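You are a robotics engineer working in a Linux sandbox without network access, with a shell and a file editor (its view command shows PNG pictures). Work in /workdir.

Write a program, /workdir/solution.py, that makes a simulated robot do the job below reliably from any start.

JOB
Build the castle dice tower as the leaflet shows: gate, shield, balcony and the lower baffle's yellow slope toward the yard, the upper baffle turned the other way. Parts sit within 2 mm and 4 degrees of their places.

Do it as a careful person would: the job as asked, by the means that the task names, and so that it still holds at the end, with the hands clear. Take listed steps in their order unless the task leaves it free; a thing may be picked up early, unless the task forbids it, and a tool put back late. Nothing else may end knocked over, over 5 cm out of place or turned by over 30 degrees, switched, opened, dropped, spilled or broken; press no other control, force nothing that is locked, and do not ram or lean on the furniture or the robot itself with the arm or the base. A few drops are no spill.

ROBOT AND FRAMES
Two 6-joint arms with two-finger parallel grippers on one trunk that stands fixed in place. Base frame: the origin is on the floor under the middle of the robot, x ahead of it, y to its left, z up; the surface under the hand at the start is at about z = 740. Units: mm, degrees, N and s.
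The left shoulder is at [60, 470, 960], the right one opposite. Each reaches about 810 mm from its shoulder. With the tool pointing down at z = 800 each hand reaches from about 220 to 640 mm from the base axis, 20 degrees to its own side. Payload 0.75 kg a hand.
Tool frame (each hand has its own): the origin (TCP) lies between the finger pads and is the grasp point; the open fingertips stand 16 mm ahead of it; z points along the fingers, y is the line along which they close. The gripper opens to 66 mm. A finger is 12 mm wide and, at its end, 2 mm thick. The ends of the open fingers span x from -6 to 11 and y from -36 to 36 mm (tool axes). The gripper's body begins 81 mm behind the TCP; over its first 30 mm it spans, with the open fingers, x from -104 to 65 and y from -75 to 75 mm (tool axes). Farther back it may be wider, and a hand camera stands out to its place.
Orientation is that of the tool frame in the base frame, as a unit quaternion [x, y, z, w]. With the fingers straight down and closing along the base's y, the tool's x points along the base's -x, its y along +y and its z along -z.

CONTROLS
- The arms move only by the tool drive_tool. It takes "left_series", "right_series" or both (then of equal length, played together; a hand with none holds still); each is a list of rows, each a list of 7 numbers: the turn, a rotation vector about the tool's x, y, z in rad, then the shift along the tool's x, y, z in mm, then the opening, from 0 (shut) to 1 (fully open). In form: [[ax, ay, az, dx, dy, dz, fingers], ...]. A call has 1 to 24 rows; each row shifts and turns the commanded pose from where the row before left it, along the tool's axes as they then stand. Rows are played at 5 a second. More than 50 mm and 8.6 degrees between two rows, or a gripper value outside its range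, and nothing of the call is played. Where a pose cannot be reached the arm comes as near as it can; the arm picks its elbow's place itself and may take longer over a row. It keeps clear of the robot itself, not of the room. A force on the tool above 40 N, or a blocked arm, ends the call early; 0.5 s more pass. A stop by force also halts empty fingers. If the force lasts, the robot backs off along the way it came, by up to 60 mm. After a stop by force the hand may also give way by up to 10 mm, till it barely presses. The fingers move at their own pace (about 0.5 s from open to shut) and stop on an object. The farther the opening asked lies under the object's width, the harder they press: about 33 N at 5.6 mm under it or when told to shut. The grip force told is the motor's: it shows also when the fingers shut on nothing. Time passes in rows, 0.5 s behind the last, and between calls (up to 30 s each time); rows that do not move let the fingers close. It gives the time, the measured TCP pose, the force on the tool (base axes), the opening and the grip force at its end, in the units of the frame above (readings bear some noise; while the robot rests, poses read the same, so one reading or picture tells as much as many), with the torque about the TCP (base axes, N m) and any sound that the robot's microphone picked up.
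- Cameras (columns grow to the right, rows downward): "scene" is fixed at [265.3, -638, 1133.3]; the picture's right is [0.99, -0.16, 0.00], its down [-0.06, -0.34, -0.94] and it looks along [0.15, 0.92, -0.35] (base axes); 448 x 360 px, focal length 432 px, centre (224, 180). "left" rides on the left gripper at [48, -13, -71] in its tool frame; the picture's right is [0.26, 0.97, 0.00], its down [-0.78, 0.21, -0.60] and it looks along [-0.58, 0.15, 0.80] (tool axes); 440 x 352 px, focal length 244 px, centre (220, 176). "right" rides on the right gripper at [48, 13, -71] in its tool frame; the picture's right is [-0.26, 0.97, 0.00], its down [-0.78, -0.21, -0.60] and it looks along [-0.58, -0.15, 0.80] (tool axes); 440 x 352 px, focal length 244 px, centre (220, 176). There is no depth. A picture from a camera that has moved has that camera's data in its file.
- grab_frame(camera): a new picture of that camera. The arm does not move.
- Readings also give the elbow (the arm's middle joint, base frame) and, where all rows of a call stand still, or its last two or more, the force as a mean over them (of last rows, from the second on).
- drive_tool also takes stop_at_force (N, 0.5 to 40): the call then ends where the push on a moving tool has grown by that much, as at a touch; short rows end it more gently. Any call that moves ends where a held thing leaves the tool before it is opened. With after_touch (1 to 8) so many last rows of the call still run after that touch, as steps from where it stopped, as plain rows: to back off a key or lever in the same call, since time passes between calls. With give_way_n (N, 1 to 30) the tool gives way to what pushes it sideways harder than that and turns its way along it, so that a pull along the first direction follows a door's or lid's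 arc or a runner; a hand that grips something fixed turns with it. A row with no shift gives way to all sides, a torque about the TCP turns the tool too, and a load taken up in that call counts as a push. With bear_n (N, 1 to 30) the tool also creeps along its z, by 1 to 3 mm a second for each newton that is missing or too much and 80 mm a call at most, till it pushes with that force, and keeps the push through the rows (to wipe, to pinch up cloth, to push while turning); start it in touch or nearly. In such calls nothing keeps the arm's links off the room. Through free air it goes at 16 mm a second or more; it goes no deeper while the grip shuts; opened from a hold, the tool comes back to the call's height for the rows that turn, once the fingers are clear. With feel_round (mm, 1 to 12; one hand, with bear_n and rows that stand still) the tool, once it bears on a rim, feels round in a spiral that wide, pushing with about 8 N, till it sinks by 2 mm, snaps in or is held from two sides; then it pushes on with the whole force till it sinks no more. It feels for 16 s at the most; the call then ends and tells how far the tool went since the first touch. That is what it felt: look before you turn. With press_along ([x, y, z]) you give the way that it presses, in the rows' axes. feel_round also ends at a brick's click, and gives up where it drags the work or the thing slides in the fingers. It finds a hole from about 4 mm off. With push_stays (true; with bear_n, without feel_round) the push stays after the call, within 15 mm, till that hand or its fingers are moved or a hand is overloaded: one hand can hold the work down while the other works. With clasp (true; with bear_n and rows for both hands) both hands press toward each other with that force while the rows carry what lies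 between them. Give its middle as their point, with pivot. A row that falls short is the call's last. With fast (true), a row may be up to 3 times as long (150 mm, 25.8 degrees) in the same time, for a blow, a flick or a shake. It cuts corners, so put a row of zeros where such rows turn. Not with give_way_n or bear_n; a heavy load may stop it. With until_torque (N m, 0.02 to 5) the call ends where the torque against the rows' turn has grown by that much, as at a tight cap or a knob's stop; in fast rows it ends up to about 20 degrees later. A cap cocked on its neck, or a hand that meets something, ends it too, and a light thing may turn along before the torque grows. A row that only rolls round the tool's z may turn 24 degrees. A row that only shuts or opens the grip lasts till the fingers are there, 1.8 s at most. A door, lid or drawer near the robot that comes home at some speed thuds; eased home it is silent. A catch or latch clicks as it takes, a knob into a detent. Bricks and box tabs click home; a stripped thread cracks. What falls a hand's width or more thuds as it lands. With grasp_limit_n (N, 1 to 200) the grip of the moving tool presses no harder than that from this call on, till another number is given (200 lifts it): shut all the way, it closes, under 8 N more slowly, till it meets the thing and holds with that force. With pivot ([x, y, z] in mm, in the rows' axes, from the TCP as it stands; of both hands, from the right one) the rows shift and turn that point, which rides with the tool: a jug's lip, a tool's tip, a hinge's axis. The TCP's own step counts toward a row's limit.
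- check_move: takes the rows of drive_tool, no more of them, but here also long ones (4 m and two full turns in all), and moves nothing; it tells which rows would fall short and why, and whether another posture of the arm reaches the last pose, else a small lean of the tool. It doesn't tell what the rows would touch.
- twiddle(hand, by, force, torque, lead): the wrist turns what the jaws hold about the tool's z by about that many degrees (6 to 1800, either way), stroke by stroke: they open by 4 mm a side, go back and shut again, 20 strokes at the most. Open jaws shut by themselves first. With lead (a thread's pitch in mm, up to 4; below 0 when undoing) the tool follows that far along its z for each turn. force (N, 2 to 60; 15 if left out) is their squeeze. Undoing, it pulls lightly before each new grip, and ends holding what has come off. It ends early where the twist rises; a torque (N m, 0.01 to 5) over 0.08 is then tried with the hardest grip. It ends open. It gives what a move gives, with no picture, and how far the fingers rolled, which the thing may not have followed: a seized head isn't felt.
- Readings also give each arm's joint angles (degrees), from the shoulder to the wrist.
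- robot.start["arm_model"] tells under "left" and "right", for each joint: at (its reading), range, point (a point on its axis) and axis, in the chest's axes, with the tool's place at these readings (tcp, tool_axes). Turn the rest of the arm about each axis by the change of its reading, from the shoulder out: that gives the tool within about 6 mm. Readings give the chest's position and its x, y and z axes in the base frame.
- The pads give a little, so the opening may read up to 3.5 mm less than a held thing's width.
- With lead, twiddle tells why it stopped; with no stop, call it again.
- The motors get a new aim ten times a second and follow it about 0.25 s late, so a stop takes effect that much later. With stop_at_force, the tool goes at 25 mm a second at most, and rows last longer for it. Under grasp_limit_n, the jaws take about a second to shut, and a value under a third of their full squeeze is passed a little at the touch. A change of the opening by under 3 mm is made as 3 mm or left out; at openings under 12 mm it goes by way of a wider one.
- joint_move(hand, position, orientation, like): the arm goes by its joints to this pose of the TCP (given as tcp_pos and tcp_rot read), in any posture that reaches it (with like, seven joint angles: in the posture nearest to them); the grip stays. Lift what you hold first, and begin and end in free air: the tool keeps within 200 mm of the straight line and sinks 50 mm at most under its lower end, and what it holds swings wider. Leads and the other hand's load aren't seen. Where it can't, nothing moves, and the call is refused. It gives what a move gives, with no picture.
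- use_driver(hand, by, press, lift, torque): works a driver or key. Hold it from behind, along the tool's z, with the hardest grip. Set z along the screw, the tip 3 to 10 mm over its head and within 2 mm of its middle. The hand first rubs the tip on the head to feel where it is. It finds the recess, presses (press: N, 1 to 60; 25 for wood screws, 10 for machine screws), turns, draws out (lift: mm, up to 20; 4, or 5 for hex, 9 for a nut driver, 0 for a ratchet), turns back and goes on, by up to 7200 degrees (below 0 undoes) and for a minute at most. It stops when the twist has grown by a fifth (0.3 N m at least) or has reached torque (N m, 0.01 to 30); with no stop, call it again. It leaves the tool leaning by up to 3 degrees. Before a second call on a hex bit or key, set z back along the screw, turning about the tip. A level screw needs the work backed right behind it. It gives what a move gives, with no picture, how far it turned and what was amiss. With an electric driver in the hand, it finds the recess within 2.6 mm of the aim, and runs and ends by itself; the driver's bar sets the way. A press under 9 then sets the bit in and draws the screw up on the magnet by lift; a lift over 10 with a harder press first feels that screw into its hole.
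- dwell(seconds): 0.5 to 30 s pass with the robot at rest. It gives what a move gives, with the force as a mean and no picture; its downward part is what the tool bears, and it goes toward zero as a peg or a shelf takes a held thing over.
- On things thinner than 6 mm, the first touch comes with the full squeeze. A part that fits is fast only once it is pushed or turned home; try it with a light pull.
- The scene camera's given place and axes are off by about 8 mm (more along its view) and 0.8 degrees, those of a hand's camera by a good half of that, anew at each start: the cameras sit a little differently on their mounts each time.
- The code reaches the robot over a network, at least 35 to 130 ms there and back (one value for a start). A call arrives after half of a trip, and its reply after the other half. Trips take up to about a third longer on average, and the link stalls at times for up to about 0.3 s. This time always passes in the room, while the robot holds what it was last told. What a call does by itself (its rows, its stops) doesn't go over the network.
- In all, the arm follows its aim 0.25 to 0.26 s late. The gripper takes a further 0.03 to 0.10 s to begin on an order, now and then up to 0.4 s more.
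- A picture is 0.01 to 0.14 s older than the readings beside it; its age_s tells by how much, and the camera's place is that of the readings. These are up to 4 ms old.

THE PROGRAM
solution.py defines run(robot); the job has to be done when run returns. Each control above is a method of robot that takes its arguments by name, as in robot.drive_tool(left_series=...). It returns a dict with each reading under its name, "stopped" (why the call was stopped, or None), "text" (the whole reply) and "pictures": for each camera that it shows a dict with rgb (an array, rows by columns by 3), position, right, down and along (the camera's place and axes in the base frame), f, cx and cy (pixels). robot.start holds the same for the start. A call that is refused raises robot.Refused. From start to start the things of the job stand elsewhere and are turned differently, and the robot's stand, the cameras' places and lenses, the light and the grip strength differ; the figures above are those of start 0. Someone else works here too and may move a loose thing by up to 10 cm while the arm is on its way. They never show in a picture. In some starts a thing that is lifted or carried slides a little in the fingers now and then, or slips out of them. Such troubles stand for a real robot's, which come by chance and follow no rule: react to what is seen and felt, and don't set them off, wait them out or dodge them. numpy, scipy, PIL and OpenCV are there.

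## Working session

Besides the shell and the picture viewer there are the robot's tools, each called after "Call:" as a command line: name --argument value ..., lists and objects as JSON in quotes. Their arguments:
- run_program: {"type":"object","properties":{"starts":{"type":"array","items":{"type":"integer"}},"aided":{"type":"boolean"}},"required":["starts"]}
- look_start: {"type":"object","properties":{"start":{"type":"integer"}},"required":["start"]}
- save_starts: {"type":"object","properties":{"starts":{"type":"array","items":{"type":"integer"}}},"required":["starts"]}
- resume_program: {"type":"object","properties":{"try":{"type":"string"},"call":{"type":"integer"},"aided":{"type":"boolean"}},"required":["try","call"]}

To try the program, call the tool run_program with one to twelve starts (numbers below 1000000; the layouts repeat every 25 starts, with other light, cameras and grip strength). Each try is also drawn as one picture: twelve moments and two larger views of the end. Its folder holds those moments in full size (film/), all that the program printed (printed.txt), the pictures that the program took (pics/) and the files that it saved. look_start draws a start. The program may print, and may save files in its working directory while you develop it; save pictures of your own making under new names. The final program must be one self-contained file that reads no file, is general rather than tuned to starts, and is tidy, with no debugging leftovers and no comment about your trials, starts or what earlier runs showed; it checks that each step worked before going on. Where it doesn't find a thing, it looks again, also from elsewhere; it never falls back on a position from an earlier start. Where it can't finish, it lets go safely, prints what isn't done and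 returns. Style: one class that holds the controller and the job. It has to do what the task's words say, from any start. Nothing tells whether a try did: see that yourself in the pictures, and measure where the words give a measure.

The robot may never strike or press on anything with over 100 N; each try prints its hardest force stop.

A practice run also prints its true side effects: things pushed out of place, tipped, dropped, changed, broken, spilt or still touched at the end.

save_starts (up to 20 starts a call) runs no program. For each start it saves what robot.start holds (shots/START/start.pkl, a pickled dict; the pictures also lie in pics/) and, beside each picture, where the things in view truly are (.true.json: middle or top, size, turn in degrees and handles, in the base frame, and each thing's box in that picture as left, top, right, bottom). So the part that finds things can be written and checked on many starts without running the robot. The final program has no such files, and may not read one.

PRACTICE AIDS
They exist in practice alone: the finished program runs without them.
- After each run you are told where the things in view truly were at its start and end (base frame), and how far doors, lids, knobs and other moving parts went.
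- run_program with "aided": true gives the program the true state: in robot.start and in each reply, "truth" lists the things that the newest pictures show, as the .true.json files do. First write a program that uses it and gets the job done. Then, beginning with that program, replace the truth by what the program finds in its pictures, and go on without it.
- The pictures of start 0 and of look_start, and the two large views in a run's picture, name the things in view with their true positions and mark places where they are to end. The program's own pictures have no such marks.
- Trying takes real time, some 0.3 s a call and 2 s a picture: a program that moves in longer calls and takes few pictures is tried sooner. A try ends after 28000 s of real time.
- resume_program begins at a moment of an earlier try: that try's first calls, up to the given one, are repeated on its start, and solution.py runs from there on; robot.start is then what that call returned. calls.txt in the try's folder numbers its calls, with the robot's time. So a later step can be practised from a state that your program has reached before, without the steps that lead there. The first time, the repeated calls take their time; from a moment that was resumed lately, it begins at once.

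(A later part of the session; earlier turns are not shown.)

```bash
cd /workdir && cat mk.sh && wc -l src/*.py && cat src/a_head.py src/b_shapes.py
```

```text
#!/bin/bash
cd /workdir; cat src/[a-z]_*.py > castle.py
   68 src/a_head.py
  160 src/b_shapes.py
  111 src/c_kin.py
  265 src/d_vis.py
  265 src/e_est.py
  255 src/f_move.py
 1124 total
"""Builds the castle dice tower with two arms and their hand cameras.

Parts are found by matching their shapes to the pictures. One Kalman filter holds the parts'
poses and the errors of both arms, so every look also calibrates the arm that took it.
Units are mm and degrees; a pose is a 4 x 4 matrix; a twist is a shift and a rotation vector.
"""
import heapq
import itertools
from types import SimpleNamespace as Bag

import cv2
import numpy as np
from scipy.ndimage import distance_transform_edt, map_coordinates
from scipy.optimize import minimize
from scipy.spatial import ConvexHull
from scipy.spatial.transform import Rotation


# ---------------------------------------------------------------- poses

def pose(position=(0, 0, 0), rotation=np.eye(3)):
    position, rotation = np.asarray(position, float), np.asarray(rotation)
    T = np.zeros(np.broadcast_shapes(position.shape[:-1], rotation.shape[:-2]) + (4, 4))
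    T[..., :3, :3], T[..., :3, 3], T[..., 3, 3] = rotation, position, 1
    return T


def shift(x=0, y=0, z=0):
    return pose(np.stack(np.broadcast_arrays(x, y, z), -1))


def turn(axis, degrees):
    i, j = {"x": (1, 2), "y": (2, 0), "z": (0, 1)}[axis]
    c, s = np.cos(np.radians(degrees)), np.sin(np.radians(degrees))
    T = np.zeros(np.shape(degrees) + (4, 4)) + np.eye(4)
    T[..., i, i], T[..., i, j], T[..., j, i], T[..., j, j] = c, -s, s, c
    return T


def inverse(T):
    back = np.swapaxes(T[..., :3, :3], -1, -2)
    return pose(-(back @ T[..., :3, 3:])[..., 0], back)


def apply(T, points):
    return np.asarray(points) @ np.swapaxes(T[..., :3, :3], -1, -2) + (T[..., None, :3, 3] if T.ndim > 2 else T[:3, 3])


def twist(d):
    return pose(d[..., :3], Rotation.from_rotvec(np.radians(d[..., 3:])).as_matrix())


def untwist(T):
    return np.concatenate([T[..., :3, 3], np.degrees(Rotation.from_matrix(T[..., :3, :3]).as_rotvec())], -1)


def heading(T):
    return np.degrees(np.arctan2(T[..., 1, 0], T[..., 0, 0]))


def wrap(degrees):
    return (degrees + 180) % 360 - 180


def norm(v):
    return np.linalg.norm(v, axis=-1)


# ---------------------------------------------------------------- shapes of the parts (front = -y)

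GREEN, STONE, WOOD, YELLOW, BEIGE, RED, BLUE, FINGER = range(8)
DIM = dict(a=27, b=33, wall=5, ledge=2.4, lip=5, ch=1.4, hg=40, hs=28, hb=16, skirt=2, rebz=5.5, arch=17, archz=16.5,
           sl_z0=21, sl_y1=3, sl_z1=7, sl_t=2, bal_x=14.3, bal_y=42, bal_z0=5, bal_z1=15, bal_t=2.4,
           sh_x=7.3, sh_z1=25, sh_zm=14, sh_z0=6, ra=21.6, rb=27.5, rh=31, r0=3.4, rflat=4,
           cz=14, cin=1.7, cw=5.1, cwz=27, cmz=32, cy=-8, rim_y=32.2, cm=4, cms=14.05, cmy0=-56.2, gy=-4,
           bz0=5.5, bz1=16, bmz=22, bmt=5, bmw=4.5, bmx=24.5, bmy=16, blk=16, blkz=22.5, pegr=3.5, pegz=30, pegc=0.8, bin=7,
           tr=7.8, tz=20, trr=10, tcz=35, ttz=40, ttr=1.5)


def block(x0, x1, y0, y1, z0, z1, paint=STONE):
    return np.array(list(itertools.product((x0, x1), (y0, y1), (z0, z1))), float), paint


def ring(a, b, profile, paint=STONE, sides=range(4)):
    """Mitred walls round the half sizes a x b; the profile lists (inset, height)."""
    corners = [(-1, -1), (1, -1), (1, 1), (-1, 1), (-1, -1)]
    return [(np.array([(sx * (a - o), sy * (b - o), z) for sx, sy in corners[k:k + 2] for o, z in profile], float), paint)
            for k in sides]


def wall(a, b, thickness, z0, z1, paint=STONE, sides=range(4)):
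    return ring(a, b, [(0, z0), (thickness, z0), (thickness, z1), (0, z1)], paint, sides)


def prism(axis, start, end, outline, paint):
    return np.array([np.insert(p, axis, s) for p in np.array(outline, float) for s in (start, end)]), paint


def lathe(x, y, profile, paint=STONE, facets=20):
    angles = np.arange(facets) * 2 * np.pi / facets
    return np.array([(x + r * np.cos(a), y + r * np.sin(a), z) for r, z in profile for a in angles]), paint


def part_pieces(dim=DIM):
    """Each kind of part as a list of convex pieces (corner points, paint)."""
    p = Bag(**dim)

    def lip(z, paint=STONE):
        top = z + p.lip
        return ring(p.a, p.b, [(p.wall, z), (p.ledge, z), (p.ledge, top - p.ch), (p.ledge + p.ch, top), (p.wall, top)], paint)

    def storey(height, paint=STONE, sides=range(4)):
        return (wall(p.a, p.b, p.skirt, 0, p.rebz, paint, sides) + wall(p.a, p.b, p.wall, p.rebz, height, paint, sides)
                + lip(height, paint))

    gate = storey(p.hg, sides=(1, 2, 3))
    for s in (-1, 1):
        gate += [block(s * p.arch, s * p.a, -p.b, p.wall - p.b, p.rebz, p.hg), block(s * p.arch, s * p.a, -p.b, p.skirt - p.b, 0, p.rebz)]
    arch = [(p.arch * np.cos(a), p.archz + p.arch * np.sin(a)) for a in np.linspace(0, np.pi, 7)]
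    gate += [prism(1, -p.b, p.wall - p.b, [u, v, (u[0], p.hg), (v[0], p.hg)], STONE) for u, v in zip(arch, arch[1:])]

    slope = [(y, z - d) for y, z in ((p.wall - p.b, p.sl_z0), (p.sl_y1, p.sl_z1)) for d in (0, p.sl_t)]
    baffle = storey(p.hb, WOOD) + [prism(0, p.wall - p.a, p.a - p.wall, slope, YELLOW)]

    arms = [(-p.sh_x, p.sh_z1), (p.sh_x, p.sh_z1), (p.sh_x, p.sh_zm), (0, p.sh_z0), (-p.sh_x, p.sh_zm)]
    shield = storey(p.hs) + [prism(1, -p.b - 0.5, -p.b, arms, RED)]

    balcony = storey(p.hs) + [block(-p.bal_x, p.bal_x, -p.bal_y, -p.b, p.bal_z0, p.bal_z0 + 2, BLUE),
                              block(-p.bal_x, p.bal_x, -p.bal_y, p.bal_t - p.bal_y, p.bal_z0 + 2, p.bal_z1, BLUE)]
    balcony += [block(s * p.bal_x, s * (p.bal_x - p.bal_t), p.bal_t - p.bal_y, -p.b, p.bal_z0 + 2, p.bal_z1, BLUE) for s in (-1, 1)]

    ramp = [prism(0, -p.ra, p.ra, [(-p.rb, 0), (p.rb, 0), (p.rb, p.rh), (p.rb - p.rflat, p.rh), (-p.rb, p.r0)], BEIGE)]

    x, y = 48 - p.cin, p.cin - 76
    yard = [block(-48, 48, -76, 76, 0, p.cz), block(-x, x, y, y + p.cw, p.cz, p.cwz)]
    yard += [block(k * p.cms - p.cm, k * p.cms + p.cm, y, y + p.cw, p.cwz, p.cmz) for k in range(-3, 4)]
    for s in (-1, 1):
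        yard.append(block(s * x, s * (x - p.cw), y + p.cw, p.cy, p.cz, p.cwz))
        yard += [block(s * x, s * (x - p.cw), m - p.cm, m + p.cm, p.cwz, p.cmz) for m in p.cmy0 + p.cms * np.arange(4)]
    yard.append(block(p.cw - x, x - p.cw, y + p.cw, p.gy, p.cz, p.cz + 0.2, GREEN))
    yard += [(points + [0, p.rim_y, 0], paint) for points, paint in lip(p.cz)]

    crown = wall(p.a, p.b, p.skirt, 0, p.bz0) + wall(29, 35, p.bin, p.bz0, p.bz1)
    for s, along_x, along_y in ((-1, (-1, -1 / 3, 1 / 3, 1), (-1, 0, 1)), (1, (-1, -1 / 3, 1 / 3), (-1, 0))):
        crown += [block(k * p.bmx - p.bmw, k * p.bmx + p.bmw, s * 35, s * (35 - p.bmt), p.bz1, p.bmz) for k in along_x]
        crown += [block(s * 29, s * (29 - p.bmt), k * p.bmy - p.bmw, k * p.bmy + p.bmw, p.bz1, p.bmz) for k in along_y]
    crown += [block(29 - p.blk, 29, 35 - p.blk, 35, p.bz1, p.blkz),
              lathe(29 - p.blk / 2, 35 - p.blk / 2, [(p.pegr, p.blkz), (p.pegr, p.pegz - p.pegc), (p.pegr - p.pegc, p.pegz)])]

    turret = [lathe(0, 0, [(p.tr, 0), (p.tr, p.tz)]), lathe(0, 0, [(p.trr, p.tz), (p.ttr, p.tcz)], RED),
              lathe(0, 0, [(p.ttr, p.tcz), (0.3, p.ttz)], YELLOW, 6)]
    return dict(yard=yard, ramp=ramp, gate=gate, baffle=baffle, shield=shield, balcony=balcony, crown=crown, turret=turret)


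def finger_pieces(side):
    blade = [(x, y, 16) for x in (-1.9, 8.1) for y in (0.1, 1.4)] + [(x, y, -40) for x in (-20.6, 19.6) for y in (4.9, 24.4)]
    knuckle = [(x, y, z) for y in (4.5, 28)
               for x, z in ((19.6, -40), (27, -48), (29, -55), (27, -61), (21, -66), (21, -81), (-22, -81), (-25, -55), (-20.6, -40))]
    return [(np.array(points) * [1, side, 1], FINGER) for points in (blade, knuckle)]


def make_model(pieces, spacing=1.5):
    """Face planes for ray casting, and points along every edge that can show."""
    m = Bag(points=[points for points, _ in pieces], paint=np.array([paint for _, paint in pieces]))
    planes, rows, first = [], [], 0
    for points in m.points:
        hull = ConvexHull(points)
        normals = hull.equations[:, :3]
        planes.append(hull.equations[np.unique(hull.equations.round(4) + 0.0, axis=0, return_index=True)[1]])
        for f, k in np.ndindex(hull.neighbors.shape):
            g = hull.neighbors[f, k]
            if g > f and normals[f] @ normals[g] < 0.9999:
                i, j = np.delete(hull.simplices[f], k)
                n, edge = max(1, round(norm(points[i] - points[j]) / spacing)), len(rows)
                rows += [(edge, first + i, first + j, (s + 0.5) / n, *normals[f], *normals[g]) for s in range(n)]
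        first += len(points)
    most = max(map(len, planes))
    m.planes = np.array([np.vstack([q] + [q[:1]] * (most - len(q))) for q in planes])
    m.corners = np.vstack(m.points)
    m.centre, m.half = (m.corners.max(0) + m.corners.min(0)) / 2, np.ptp(m.corners, axis=0) / 2

    rows = np.array(rows)
    (edge, i, j), share, n1, n2 = rows[:, :3].astype(int).T, rows[:, 3:4], rows[:, 4:7], rows[:, 7:]
    along = m.corners[j] - m.corners[i]
    p, along = m.corners[i] + share * along, along / norm(along)[:, None]
    around = []
    for a in np.arange(12) * np.pi / 6 + 0.13:
        probe = p + 0.05 * (np.cos(a) * n1 + np.sin(a) * np.cross(along, n1))
        within = (np.einsum("pkj,nj->npk", m.planes[:, :, :3], probe) + m.planes[:, :, 3] < 0).all(2)
        around.append(np.where(within, m.paint, -1).max(1))
    around = np.array(around).T
    filled, smooth = (around >= 0).sum(1), (n1 * n2).sum(1) > 0.93
    two_paints = np.where(around >= 0, around, 99).min(1) != around.max(1)
    k = np.flatnonzero((filled < 12) & ((filled != 6) | two_paints | smooth))
    k = k[np.sort(np.unique(np.round(p[k] / 0.05).astype(int), axis=0, return_index=True)[1])]
    m.p, m.along, m.edge, m.n1, m.n2, m.smooth = p[k], along[k], edge[k], n1[k], n2[k], smooth[k]
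    m.i, m.j, m.share = i[k], j[k], share[k]
    return m


def distance_to(model, points):
    """Distance from points (in the model's frame) to the model; 0 inside it."""
    if not hasattr(model, "distances"):
        model.low = model.corners.min(0) - 15.5
        cells = np.stack(np.meshgrid(*map(np.arange, model.low, model.corners.max(0) + 16), indexing="ij"), -1)
        empty = np.ones(cells.shape[:3], bool)
        for corners, planes in zip(model.points, model.planes):
            box = tuple(map(slice, (corners.min(0) - model.low).astype(int), (corners.max(0) - model.low + 2).astype(int)))
            empty[box] &= (cells[box] @ planes[:, :3].T + planes[:, 3] > 0.01).any(-1)
        model.distances = np.maximum(distance_transform_edt(empty) - 0.5, 0)
    cell = points - model.low
    nearest = np.clip(np.rint(cell), 0, np.subtract(model.distances.shape, 1)).astype(int)
    return model.distances[tuple(np.moveaxis(nearest, -1, 0))] + 0.7 * np.maximum(norm(cell - nearest) - 0.9, 0)


def skin(model, spacing=16):
    """Points all over a model's hull."""
    corners = model.corners[ConvexHull(model.corners).vertices]
    points = np.vstack([corners, model.p, model.centre + model.half * np.mgrid[-1:1:5j, -1:1:7j, -1:-1:1j].reshape(3, -1).T])
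    points = points[np.argsort(-norm((points - model.centre) / model.half), kind="stable")]
    return points[np.unique(np.floor((points - model.centre) / spacing), axis=0, return_index=True)[1]]


MODELS = {kind: make_model(pieces) for kind, pieces in part_pieces().items()}
SKINS = {kind: skin(model) for kind, model in MODELS.items()}
FINGERS = {side: make_model(finger_pieces(side)) for side in (1, -1)}
```

```bash
cd /workdir && cat src/c_kin.py src/d_vis.py
```

```text
# ---------------------------------------------------------------- arm geometry

TABLE_Z = 740
UPPER_ARM, FOREARM, HAND, CRANK = 305.9, 300.0, 199.7, 11.31
SHOULDERS = {"left": np.array([60, 470, 960.0]), "right": np.array([60, -470, 960.0])}
JOINT_MIN = np.array([-120, -100, 22, -110, 15, -171])
JOINT_MAX = np.array([120, 67, 172, 110, 122, 171])
DOWN = turn("y", 180)


def links(side, q):
    """Poses of elbow, wrist and tool for the joint angles q."""
    q = np.moveaxis(np.asarray(q, float), -1, 0)
    elbow = pose(SHOULDERS[side]) @ turn("z", q[0]) @ turn("y", q[1] + CRANK) @ shift(z=UPPER_ARM)
    wrist = elbow @ turn("y", q[2] - CRANK) @ shift(z=FOREARM)
    return elbow, wrist, wrist @ turn("z", q[3]) @ turn("y", q[4]) @ turn("z", q[5]) @ shift(z=HAND)


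def joints_for(side, T):
    """Joint angles for the tool pose T, elbow up; NaN where it is out of reach."""
    x, y, z = np.moveaxis(T[..., :3, 3] - HAND * T[..., :3, 2] - SHOULDERS[side], -1, 0)
    r = np.hypot(x, y)
    d = np.hypot(r, z)
    d = np.where(d < UPPER_ARM + FOREARM, d, np.nan)
    upper = np.arctan2(r, z) - np.arccos(np.clip((UPPER_ARM ** 2 + d * d - FOREARM ** 2) / (2 * UPPER_ARM * d), -1, 1))
    fore = np.degrees(np.arctan2(r - UPPER_ARM * np.sin(upper), z - UPPER_ARM * np.cos(upper)))
    swing, lift = np.degrees(np.arctan2(y, x)), np.degrees(upper) - CRANK
    M = turn("y", -fore) @ turn("z", -swing) @ T
    wrist = np.arctan2(M[..., 1, 2], M[..., 0, 2]), np.arccos(np.clip(M[..., 2, 2], -1, 1)), np.arctan2(M[..., 2, 1], -M[..., 2, 0])
    return np.stack([swing, lift, fore - lift, *np.degrees(wrist)], -1)


def within_limits(q, spare=0):
    return ((q > JOINT_MIN + spare) & (q < JOINT_MAX - spare)).all(-1)


def bending(q, errors):
    """How far the joints truly are from their readings: fixed offsets and sag under the arm's weight."""
    upper, fore = np.sin(np.radians(q[..., 1] + CRANK)), np.sin(np.radians(q[..., 1] + q[..., 2]))
    hand = np.sin(np.radians(q[..., 1] + q[..., 2] + q[..., 4]))
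    load = np.stack([0 * hand, upper + 0.7 * fore + 0.2 * hand - 1, fore + 0.3 * hand - 1, 0 * hand, hand, 0 * hand], -1)
    return errors[..., :6] + errors[..., 6:12] * load


def true_tool(side, q, errors):
    """Tool pose at the readings q, given the arm's errors: offsets, sag, place of shoulder and of fingers."""
    base = pose(SHOULDERS[side]) @ twist(errors[..., 12:18]) @ pose(-SHOULDERS[side])
    return base @ links(side, q + bending(q, errors))[2] @ twist(errors[..., 18:])


def readings_for(side, T, errors):
    """Inverse of true_tool."""
    base = pose(SHOULDERS[side]) @ twist(errors[12:18]) @ pose(-SHOULDERS[side])
    q = joints_for(side, inverse(base) @ T @ inverse(twist(errors[18:])))
    return q - bending(q - bending(q, errors), errors)


def hand_points(gap):
    """Balls (tool frame; x, y, z, radius) that cover the fingers, the camera and the gripper's body."""
    balls = [(54, y, -80, 24) for y in (-13, 13)] + [(0, 0, z, 58) for z in (-140, -170, -200)]
    balls += [(x, y, -81, 9) for x in np.linspace(-104, 65, 10) for y in np.linspace(-75, 75, 9)]
    balls += [(x, y, -115, 9) for x in np.linspace(-104, 65, 5) for y in np.linspace(-75, 75, 5)]
    for z in (16, 12, 8, 4, 0, -5, -10, -16, -24, -34, -46, -62):
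        s = (16 - max(z, -46)) / 56
        balls += [(x, side * (gap / 2 + y), z, 2.5 + 3 * s) for side in (1, -1)
                  for x in np.linspace(-2.5 - 18.7 * s, 8.5 + 11.5 * s, 3) for y in (4.8 * s, 2 + 23 * s)]
    return np.array(balls)


def make_grip(tip, yaw, lean, width, opening, skew=0):
    """A way to hold a part: the fingertips' middle in the part's frame and the tool's heading and lean."""
    place = shift(*tip) @ turn("z", yaw) @ DOWN @ turn("y", lean) @ shift(-3, 0, -16)
    approach = shift(*tip) @ turn("z", skew) @ shift(*np.negative(tip)) @ place
    return Bag(held=inverse(place), approach=approach, width=width, opening=opening,
               cost=abs(lean) / 10 + abs(skew) / 5 + 2 * (width < 10))


ACROSS = dict(gate=(0, 22, 54), baffle=(0, 5, 54), shield=(0, 12, 54), balcony=(0, 12, 54), crown=(0, 9, 58),
              ramp=(15, 9, 43), turret=(0, 9, 20))
PINCH = dict(gate=[(-30.5, 35), (30.5, 31)], baffle=[(30.5, 9)], shield=[(-30.5, 20), (30.5, 20)],
             balcony=[(-30.5, 20), (30.5, 20)], crown=[(-31.5, 10), (31.5, 10)])


def fitting_grips(kind):
    """Upright grips across a part, as used to put it on the tower."""
    y, z, width = ACROSS[kind]
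    yaws = range(0, 360, 30) if kind == "turret" else (90, 270)
    return [make_grip((0, y, z), yaw, 0, width, min(66, width + 20)) for yaw in yaws]


def moving_grips(kind):
    """All grips for moving a part about the table, the plainest first."""
    grips = []
    for lean, skew in itertools.product((0, 15, -15, 25, -25, 33, -33, 40, -40, 46, -46), (0, 14, -14, 26, -26)):
        lowest = 4 + 6 * abs(np.sin(np.radians(lean)))
        if kind == "yard":
            grips += [make_grip((x, y, 14 + lowest), yaw, lean, 5, 24, skew) for x, y, yaws in
                      ((-43.7, -22, (90, 270)), (43.7, -22, (90, 270)), (0, -71.7, (0, 180))) for yaw in yaws]
            continue
        y, z, width = ACROSS[kind]
        if kind == "turret":
            grips += [make_grip((0, 0, 17 - 8 * np.cos(np.radians(2 * lean))), yaw, lean, width, 40)
                      for yaw in range(0, 360, 15) if not skew]
        elif abs(skew) < (66 - width) * 1.3:
            grips += [make_grip((0, y + along, max(z, lowest)), yaw, lean, width, 66, skew)
                      for yaw in (90, 270) for along in ((0, -16, 16) if lean and kind != "ramp" else (0,))]
        grips += [make_grip((x, y, max(z, lowest)), yaw, lean, 5, 24, skew)
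                  for y, z in PINCH.get(kind, ()) for yaw in (0, 180) for x in (0, -7, 7)]
    return sorted(grips, key=lambda grip: grip.cost)


# ---------------------------------------------------------------- pictures
# A "scene" is a list of (model, pose in the camera's frame).

# Per paint: brightness, green against red, blue against both; logarithmic and relative to the table.
TINTS = np.array([[-0.2, 0.02, -0.02], [-0.25, -0.3, -0.055], [-0.8, -0.6, -0.52], [0.05, -0.49, -0.92], [0.25, -0.38, -0.25],
                  [-0.55, -1.15, -0.55], [-0.75, 0.12, 0.62], [-1.4, -0.3, -0.05]])
TINT_SPREAD = np.array([[0.8, 0.07, 0.07], [0.8, 0.065, 0.06], [0.45, 0.1, 0.14], [0.35, 0.08, 0.17], [0.4, 0.06, 0.06],
                        [0.5, 0.22, 0.16], [0.6, 0.2, 0.2]])


def log_colours(rgb):
    r, g, b = np.moveaxis(np.log(np.asarray(rgb, np.float32) + 6), -1, 0)
    return np.stack([(r + g + b) / 3, g - r, b - (r + g) / 2], -1)


def table_colour(shots):
    colours = np.concatenate([log_colours(shot["rgb"]).reshape(-1, 3) for shot in shots])
    colours = colours[(colours[:, 0] > 4.2) & (colours[:, 1] > 0.2) & (colours[:, 2] < 0.3)]
    return np.median(colours, 0).astype(np.float32)


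def make_picture(shot, table):
    """A picture with its colours taken relative to the table's, and each pixel's odds for each paint."""
    tint = log_colours(shot["rgb"]) - table
    soft = cv2.GaussianBlur(tint, (0, 0), 0.6)
    odds = np.stack([(1 + (((soft - mean) / spread) ** 2).sum(-1) / 4) ** -3.5 for mean, spread in zip(TINTS, TINT_SPREAD)])
    return Bag(tint=tint, odds=(odds / odds.sum(0)).astype(np.float32), f=float(shot["f"]),
               middle=np.array([shot["cx"], shot["cy"]]) - 0.5, size=np.array(tint.shape[1::-1]))


def project(pic, points):
    return points[..., :2] / points[..., 2:] * pic.f + pic.middle


def rays(pic, pixels):
    return np.concatenate([(pixels - pic.middle) / pic.f, np.ones(np.shape(pixels)[:-1] + (1,))], -1)


def cast(pic, scene, pixels):
    """What shows at these pixels: inverse depth, index in the scene, paint and surface normal."""
    ray = rays(pic, pixels).T.astype(np.float32)
    n = len(pixels)
    near, who, paint, normal = np.zeros(n, np.float32), np.full(n, -1), np.full(n, GREEN), np.zeros((n, 3))
    for k, (m, T) in enumerate(scene):
        normals = m.planes[:, :, :3] @ T[:3, :3].T
        offsets = m.planes[:, :, 3] - normals @ T[:3, 3]
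        facing = offsets > 0
        slopes = (-normals / np.where(np.abs(offsets) < 1e-6, -1e-6, offsets)[:, :, None]).astype(np.float32)
        corners, starts = apply(T, m.corners), np.cumsum([0] + [len(p) for p in m.points[:-1]])
        flat = corners[:, :2] / np.maximum(corners[:, 2:], 1e-3)
        ahead = np.minimum.reduceat(corners[:, 2], starts)[:, None] > 1
        low = np.where(ahead, np.minimum.reduceat(flat, starts), -9)
        high = np.where(ahead, np.maximum.reduceat(flat, starts), 9)
        some = (low < ray[:2].max(1, initial=-9)).all(1) & (high > ray[:2].min(1, initial=9)).all(1) & facing.any(1)
        for j in np.flatnonzero(some):
            s = np.flatnonzero((ray[0] > low[j, 0]) & (ray[0] < high[j, 0]) & (ray[1] > low[j, 1]) & (ray[1] < high[j, 1]))
            crossing = slopes[j] @ ray[:, s]
            front = crossing[facing[j]]
            entry = front.min(0)
            hit = (entry > crossing[~facing[j]].max(0, initial=0)) & (entry > near[s])
            s = s[hit]
            near[s], who[s], paint[s] = entry[hit], k, m.paint[j]
            normal[s] = normals[j, facing[j]][front[:, hit].argmin(0)]
    return near, who, paint, normal


def grid(low, high, step):
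    return np.stack(np.meshgrid(np.arange(low[0], high[0], step), np.arange(low[1], high[1], step)), -1)


def covered(pic, scene, grow=7):
    """Mask of the pixels that the scene covers, a little grown."""
    pixels = grid((1.5, 1.5), pic.size, 4)
    hit = (cast(pic, scene, pixels.reshape(-1, 2))[1] >= 0).reshape(pixels.shape[:2]).astype(np.uint8)
    return cv2.dilate(cv2.resize(hit, tuple(pic.size), interpolation=cv2.INTER_NEAREST), np.ones((grow, grow), np.uint8)) > 0


def select(bag, keep):
    return Bag(**{name: values[keep] for name, values in vars(bag).items()})


def outline(pic, scene, wanted):
    """Visible edge points of the wanted things, with the change of colour expected across each."""
    found = []
    for k in wanted:
        m, T = scene[k]
        points = apply(T, m.p)
        f1, f2 = (((n @ T[:3, :3].T) * points).sum(1) < 0 for n in (m.n1, m.n2))
        i = np.flatnonzero(np.where(m.smooth, f1 != f2, f1 | f2) & (points[:, 2] > 15))
        found.append((np.full(len(i), k), i, m.edge[i] + 100000 * k, points[i], m.along[i] @ T[:3, :3].T))
    e = Bag(**dict(zip(("thing", "index", "edge", "point", "along"), map(np.concatenate, zip(*found)))))
    e.pixel = project(pic, e.point)
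    tangent = project(pic, e.point + e.along) - e.pixel
    e.normal = tangent[:, ::-1] * [-1, 1] / (norm(tangent)[:, None] + 1e-9)
    e.weight = np.minimum(1.5 * norm(tangent), 3)
    e = select(e, ((e.pixel > 3) & (e.pixel < pic.size - 4)).all(1))

    offsets = (-0.05, 0.05, -1, 1, -4, 4)
    near, _, paint, normal = (x.reshape(len(offsets), len(e.pixel), *x.shape[1:])
                              for x in cast(pic, scene, np.concatenate([e.pixel + o * e.normal for o in offsets])))
    e.hue = TINTS[paint[3], 1:] - TINTS[paint[2], 1:]
    e.light = np.where(paint[2] == paint[3], (normal[3] - normal[2]) @ pic.up, 0)
    step = np.abs(1 / np.maximum(near[2], 1e-4) - 1 / np.maximum(near[3], 1e-4))
    shows = (paint[2] != paint[3]) | (norm(normal[2] - normal[3]) > 0.3) | (step > 2.5)
    e.weight *= np.where(paint[2] != paint[3], 1.5, 0.4 + 0.8 * np.minimum(np.abs(e.light), 1))
    return select(e, shows & (np.maximum(near[0], near[1]) < 1 / (e.point[:, 2] - 0.6)) & ~(paint[2:] == FINGER).any(0))


def evidence(pic, e, reach):
    """For offsets along each edge point's normal: how well an edge there suits, and its raw strength."""
    offsets = np.arange(-reach - 0.5, reach + 0.51, 0.5)
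    at = (e.pixel[:, None] + offsets[:, None] * e.normal[:, None]).astype(np.float32)
    values = cv2.remap(pic.tint, at[..., 0], at[..., 1], cv2.INTER_LINEAR, borderMode=cv2.BORDER_REPLICATE)
    single = values[:, 2:] - values[:, :-2]
    slope, count = single.copy(), np.ones(len(single))
    for s in (1, 2):
        same = (e.edge[s:] == e.edge[:-s]) & (e.index[s:] - e.index[:-s] == s) & (e.hue[s:] == e.hue[:-s]).all(1)
        for mine, other in ((slice(s, None), slice(-s)), (slice(-s), slice(s, None))):
            slope[mine] += single[other] * same[:, None, None]
            count[mine] += same
    slope /= count[:, None, None]
    contrast = norm(e.hue)[:, None]
    by_hue = 3 * np.maximum(np.einsum("ntc,nc->nt", slope[..., 1:], e.hue), 0) / np.maximum(contrast, 0.25) ** 2
    wrong_way = slope[..., 0] * e.light[:, None] < 0
    by_light = 6 * np.abs(slope[..., 0]) * np.where(wrong_way & (np.abs(e.light) > 0.5)[:, None], 0.25, 1)
    strength = np.where(contrast > 0, by_hue, by_light).astype(np.float32)
    top = np.maximum(cv2.dilate(strength, np.ones((1, 5), np.uint8)), 1e-6)
    return offsets[1:-1], strength ** 2 / top / (top + 0.5), strength


def edge_motion(pic, e, T):
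    """How the edge points move along their normals for a twist of the frame T."""
    pull = np.c_[e.normal, -(e.normal * e.point[:, :2]).sum(1) / e.point[:, 2]] * (pic.f / e.point[:, 2:])
    return np.c_[pull @ T[:3, :3], np.radians(np.cross(e.point - T[:3, 3], pull) @ T[:3, :3])]


def search(offsets, score, motion, weight, cov):
    """The twist that best puts the edges on the evidence, by annealed sampling from its prior."""
    rng = np.random.default_rng(0)
    root = np.linalg.cholesky(cov)
    rows = rng.permutation(len(motion))[:350]
    motion, weight = motion[rows] @ root, weight[rows] / weight[rows].sum()
    gains, axes = np.linalg.eigh((motion.T * weight) @ motion)
    best = np.zeros((1, 6))
    for blur, spread, count, keep in ((3.2, 99, 1200, 40), (2, 1.5, 1000, 24), (1.2, 0.7, 700, 12), (0.6, 0.35, 400, 1)):
        table = cv2.GaussianBlur(score[rows], (0, 1), blur)
        table[:, [0, -1]] = table.mean(1, keepdims=True)
        steps = rng.standard_normal((count, 6)) * np.minimum(1, spread / np.sqrt(np.maximum(gains, 1e-9)))
        z = np.vstack([best, best[rng.integers(len(best), size=count)] + steps @ axes.T])
        cells = np.clip(np.rint((z @ motion.T - offsets[0]) * 2), 0, len(offsets) - 1).astype(int)
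        merit = table[np.arange(len(rows)), cells] @ weight - 0.004 * (z * z).sum(1)
        best = z[np.argsort(-merit)[:keep]]
    return root @ best[0]


def nearest_peaks(offsets, score, strength, expected, width):
    pull = score * np.exp(-0.5 * ((offsets - expected[:, None]) / width) ** 2)
    pull = pull[:, 1:-1] * (strength[:, 1:-1] >= np.maximum(strength[:, 2:], strength[:, :-2]))
    rows, i = np.arange(len(pull)), pull.argmax(1)
    a, b, c = (strength[rows, i + k] for k in range(3))
    return offsets[i + 1] + 0.25 * np.clip((a - c) / np.minimum(a - 2 * b + c, -1e-6), -1, 1), pull[rows, i]


def fit(pic, members, T, others, cov):
    """Moves a rigid group of (model, pose in the group) from the pose T onto the picture's edges.

    Gives the new pose, the share of edges found, and the normal equations of the edges alone.
    """
    start, wanted = T, range(len(members))
    for narrowing in (1, 0.25, 0.06):
        e = outline(pic, [(m, T @ place) for m, place in members] + others, wanted)
        if e.weight.sum() < 25:
            return None
        motion = edge_motion(pic, e, T)
        spread = np.sqrt(narrowing * np.einsum("ni,ij,nj->n", motion, cov, motion).max())
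        offsets, score, strength = evidence(pic, e, int(np.clip(2.5 * spread, 4, 36)))
        d = search(offsets, score, motion, e.weight, cov * narrowing) if spread > 0.8 else np.zeros(6)
        prior = np.linalg.inv(cov)
        for width in (1.2, 0.9, 0.7):
            at, found = nearest_peaks(offsets, score, strength, motion @ d, width)
            weighted = motion.T * (found * e.weight / 4)
            info, pull = weighted @ motion, weighted @ at
            d = np.linalg.solve(info + prior, pull - prior @ untwist(inverse(start) @ T))
        T = T @ twist(d)
    return Bag(T=T, quality=found @ e.weight / e.weight.sum(), length=e.weight.sum(), info=info, pull=pull - info @ d)


def paint_match(pic, scene, hidden, reach=0):
    """Slides the scene's paints over the picture by up to reach pixels.

    Gives the best shift, the area explained there, and the visible and whole areas (pixels).
    """
    corners = np.vstack([apply(T, m.corners) for m, T in scene])
    nothing = Bag(shift=np.zeros(2), score=0, visible=0, area=1)
    if corners[:, 2].min() < 10:
        return nothing
    corners = project(pic, corners)
    low, high = np.maximum(corners.min(0), -reach - 60), np.minimum(corners.max(0), pic.size + reach + 60)
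    if (high - low).min() < 3:
        return nothing
    step = max(1, np.sqrt((high - low).prod()) / 45)
    pixels = grid(low, high, step)
    paints = cast(pic, scene, pixels.reshape(-1, 2))[2].reshape(pixels.shape[:2])
    pad = int(np.ceil(reach / step))
    at = (low + step * grid((-pad, -pad), np.add(paints.shape[::-1], pad), 1)).astype(np.float32)
    shown = cv2.remap((~hidden).astype(np.float32), at[..., 0], at[..., 1], cv2.INTER_NEAREST)
    scores = np.zeros((2 * pad + 1, 2 * pad + 1), np.float32)
    for paint in set(np.unique(paints)) - {GREEN}:
        gain = cv2.remap(pic.odds[paint] - pic.odds[GREEN], at[..., 0], at[..., 1], cv2.INTER_LINEAR)
        scores += cv2.matchTemplate(gain * shown, (paints == paint).astype(np.float32), cv2.TM_CCORR)
    row, column = np.unravel_index(scores.argmax(), scores.shape)
    solid = paints != GREEN
    visible = (shown[row:row + len(solid), column:column + solid.shape[1]] * solid).sum()
    return Bag(shift=step * np.array([column - pad, row - pad]), score=scores.max() * step ** 2,
               visible=visible * step ** 2, area=max(1, solid.sum()) * step ** 2)


def slid(pic, T, centre, pixels):
    """The pose T, moved across the picture so that the point centre shifts by so many pixels."""
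    return shift(*(pixels * apply(T, centre)[2] / pic.f)) @ T


def nominal_mount(side):
    s = 1 if side == "left" else -1
    axes = [[0.256 * s, 0.9667, 0], [-0.7757, 0.2054 * s, -0.5968], [-0.5769, 0.1528 * s, 0.8024]]
    return pose((48, -13 * s, -71), Rotation.from_matrix(np.transpose(axes)).as_matrix())


def finger_scene(mount, gap):
    return [(model, inverse(mount) @ shift(y=side * gap / 2)) for side, model in FINGERS.items()]


def find_mount(pic, side, gap):
    """Pose of a hand's camera in its tool frame, from the outline of the fingers."""
    nominal = nominal_mount(side)
    points, ahead = [], []
    for flip in ([1, 1, 1], [1, -1, 1]):
        for a, b, n in (((-1.9, 0.1, 16), (-14, 3.2, -20), 25), ((-1.9, 0.1, 16), (8.1, 0.1, 16), 7),
                        ((8.1, 1.4, 16), (14.5, 14.2, -15), 25)):
            line = np.linspace(a, b, n) + [0, gap / 2, 0]
            points.append(line * flip)
            ahead.append((line + 0.01 * np.subtract(b, a)) * flip)
    points, ahead = np.vstack(points), np.vstack(ahead)
    core = np.array([3, gap / 2 + 6, -10]) * np.c_[np.ones(len(points)), np.sign(points[:, 1]), np.ones(len(points))]

    def cost(d, image, width):
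        d = np.r_[d, np.zeros(6 - len(d))] * [1, 1, 1, 0.06, 0.06, 0.06]
        pixel, further, inner = project(pic, apply(inverse(nominal @ twist(d)), np.array([points, ahead, core])))
        normal = (further - pixel)[:, ::-1] * [-1, 1] / norm(further - pixel)[:, None]
        normal *= np.sign(((pixel - inner) * normal).sum(1))[:, None]
        out, within = (map_coordinates(image, (pixel + o * normal).T[::-1], order=1, mode="nearest") for o in (width, -width))
        return -np.tanh(out - within).mean() + 0.0005 * ((d[:3] / 6) ** 2).sum() + 0.002 * ((d[3:] / 0.4) ** 2).sum()

    d = np.zeros(3)
    for width, method, count in ((16, "Powell", 3), (6, "Powell", 3), (2.5, "Powell", 3), (1, "BFGS", 6)):
        image = cv2.GaussianBlur(pic.tint[..., 0], (0, 0), 0.7 * width)
        d = minimize(cost, np.r_[d, np.zeros(count - len(d))], args=(image, width), method=method).x
    return nominal @ twist(d * [1, 1, 1, 0.06, 0.06, 0.06])


def on_map(values, points):
    column, row = np.moveaxis(np.nan_to_num((points[..., :2] - MAP_LOW) / CELL + 0.5).clip(0, 9999).astype(int), -1, 0)
    return values[np.minimum(row, len(values) - 1), np.minimum(column, values.shape[1] - 1)]
```

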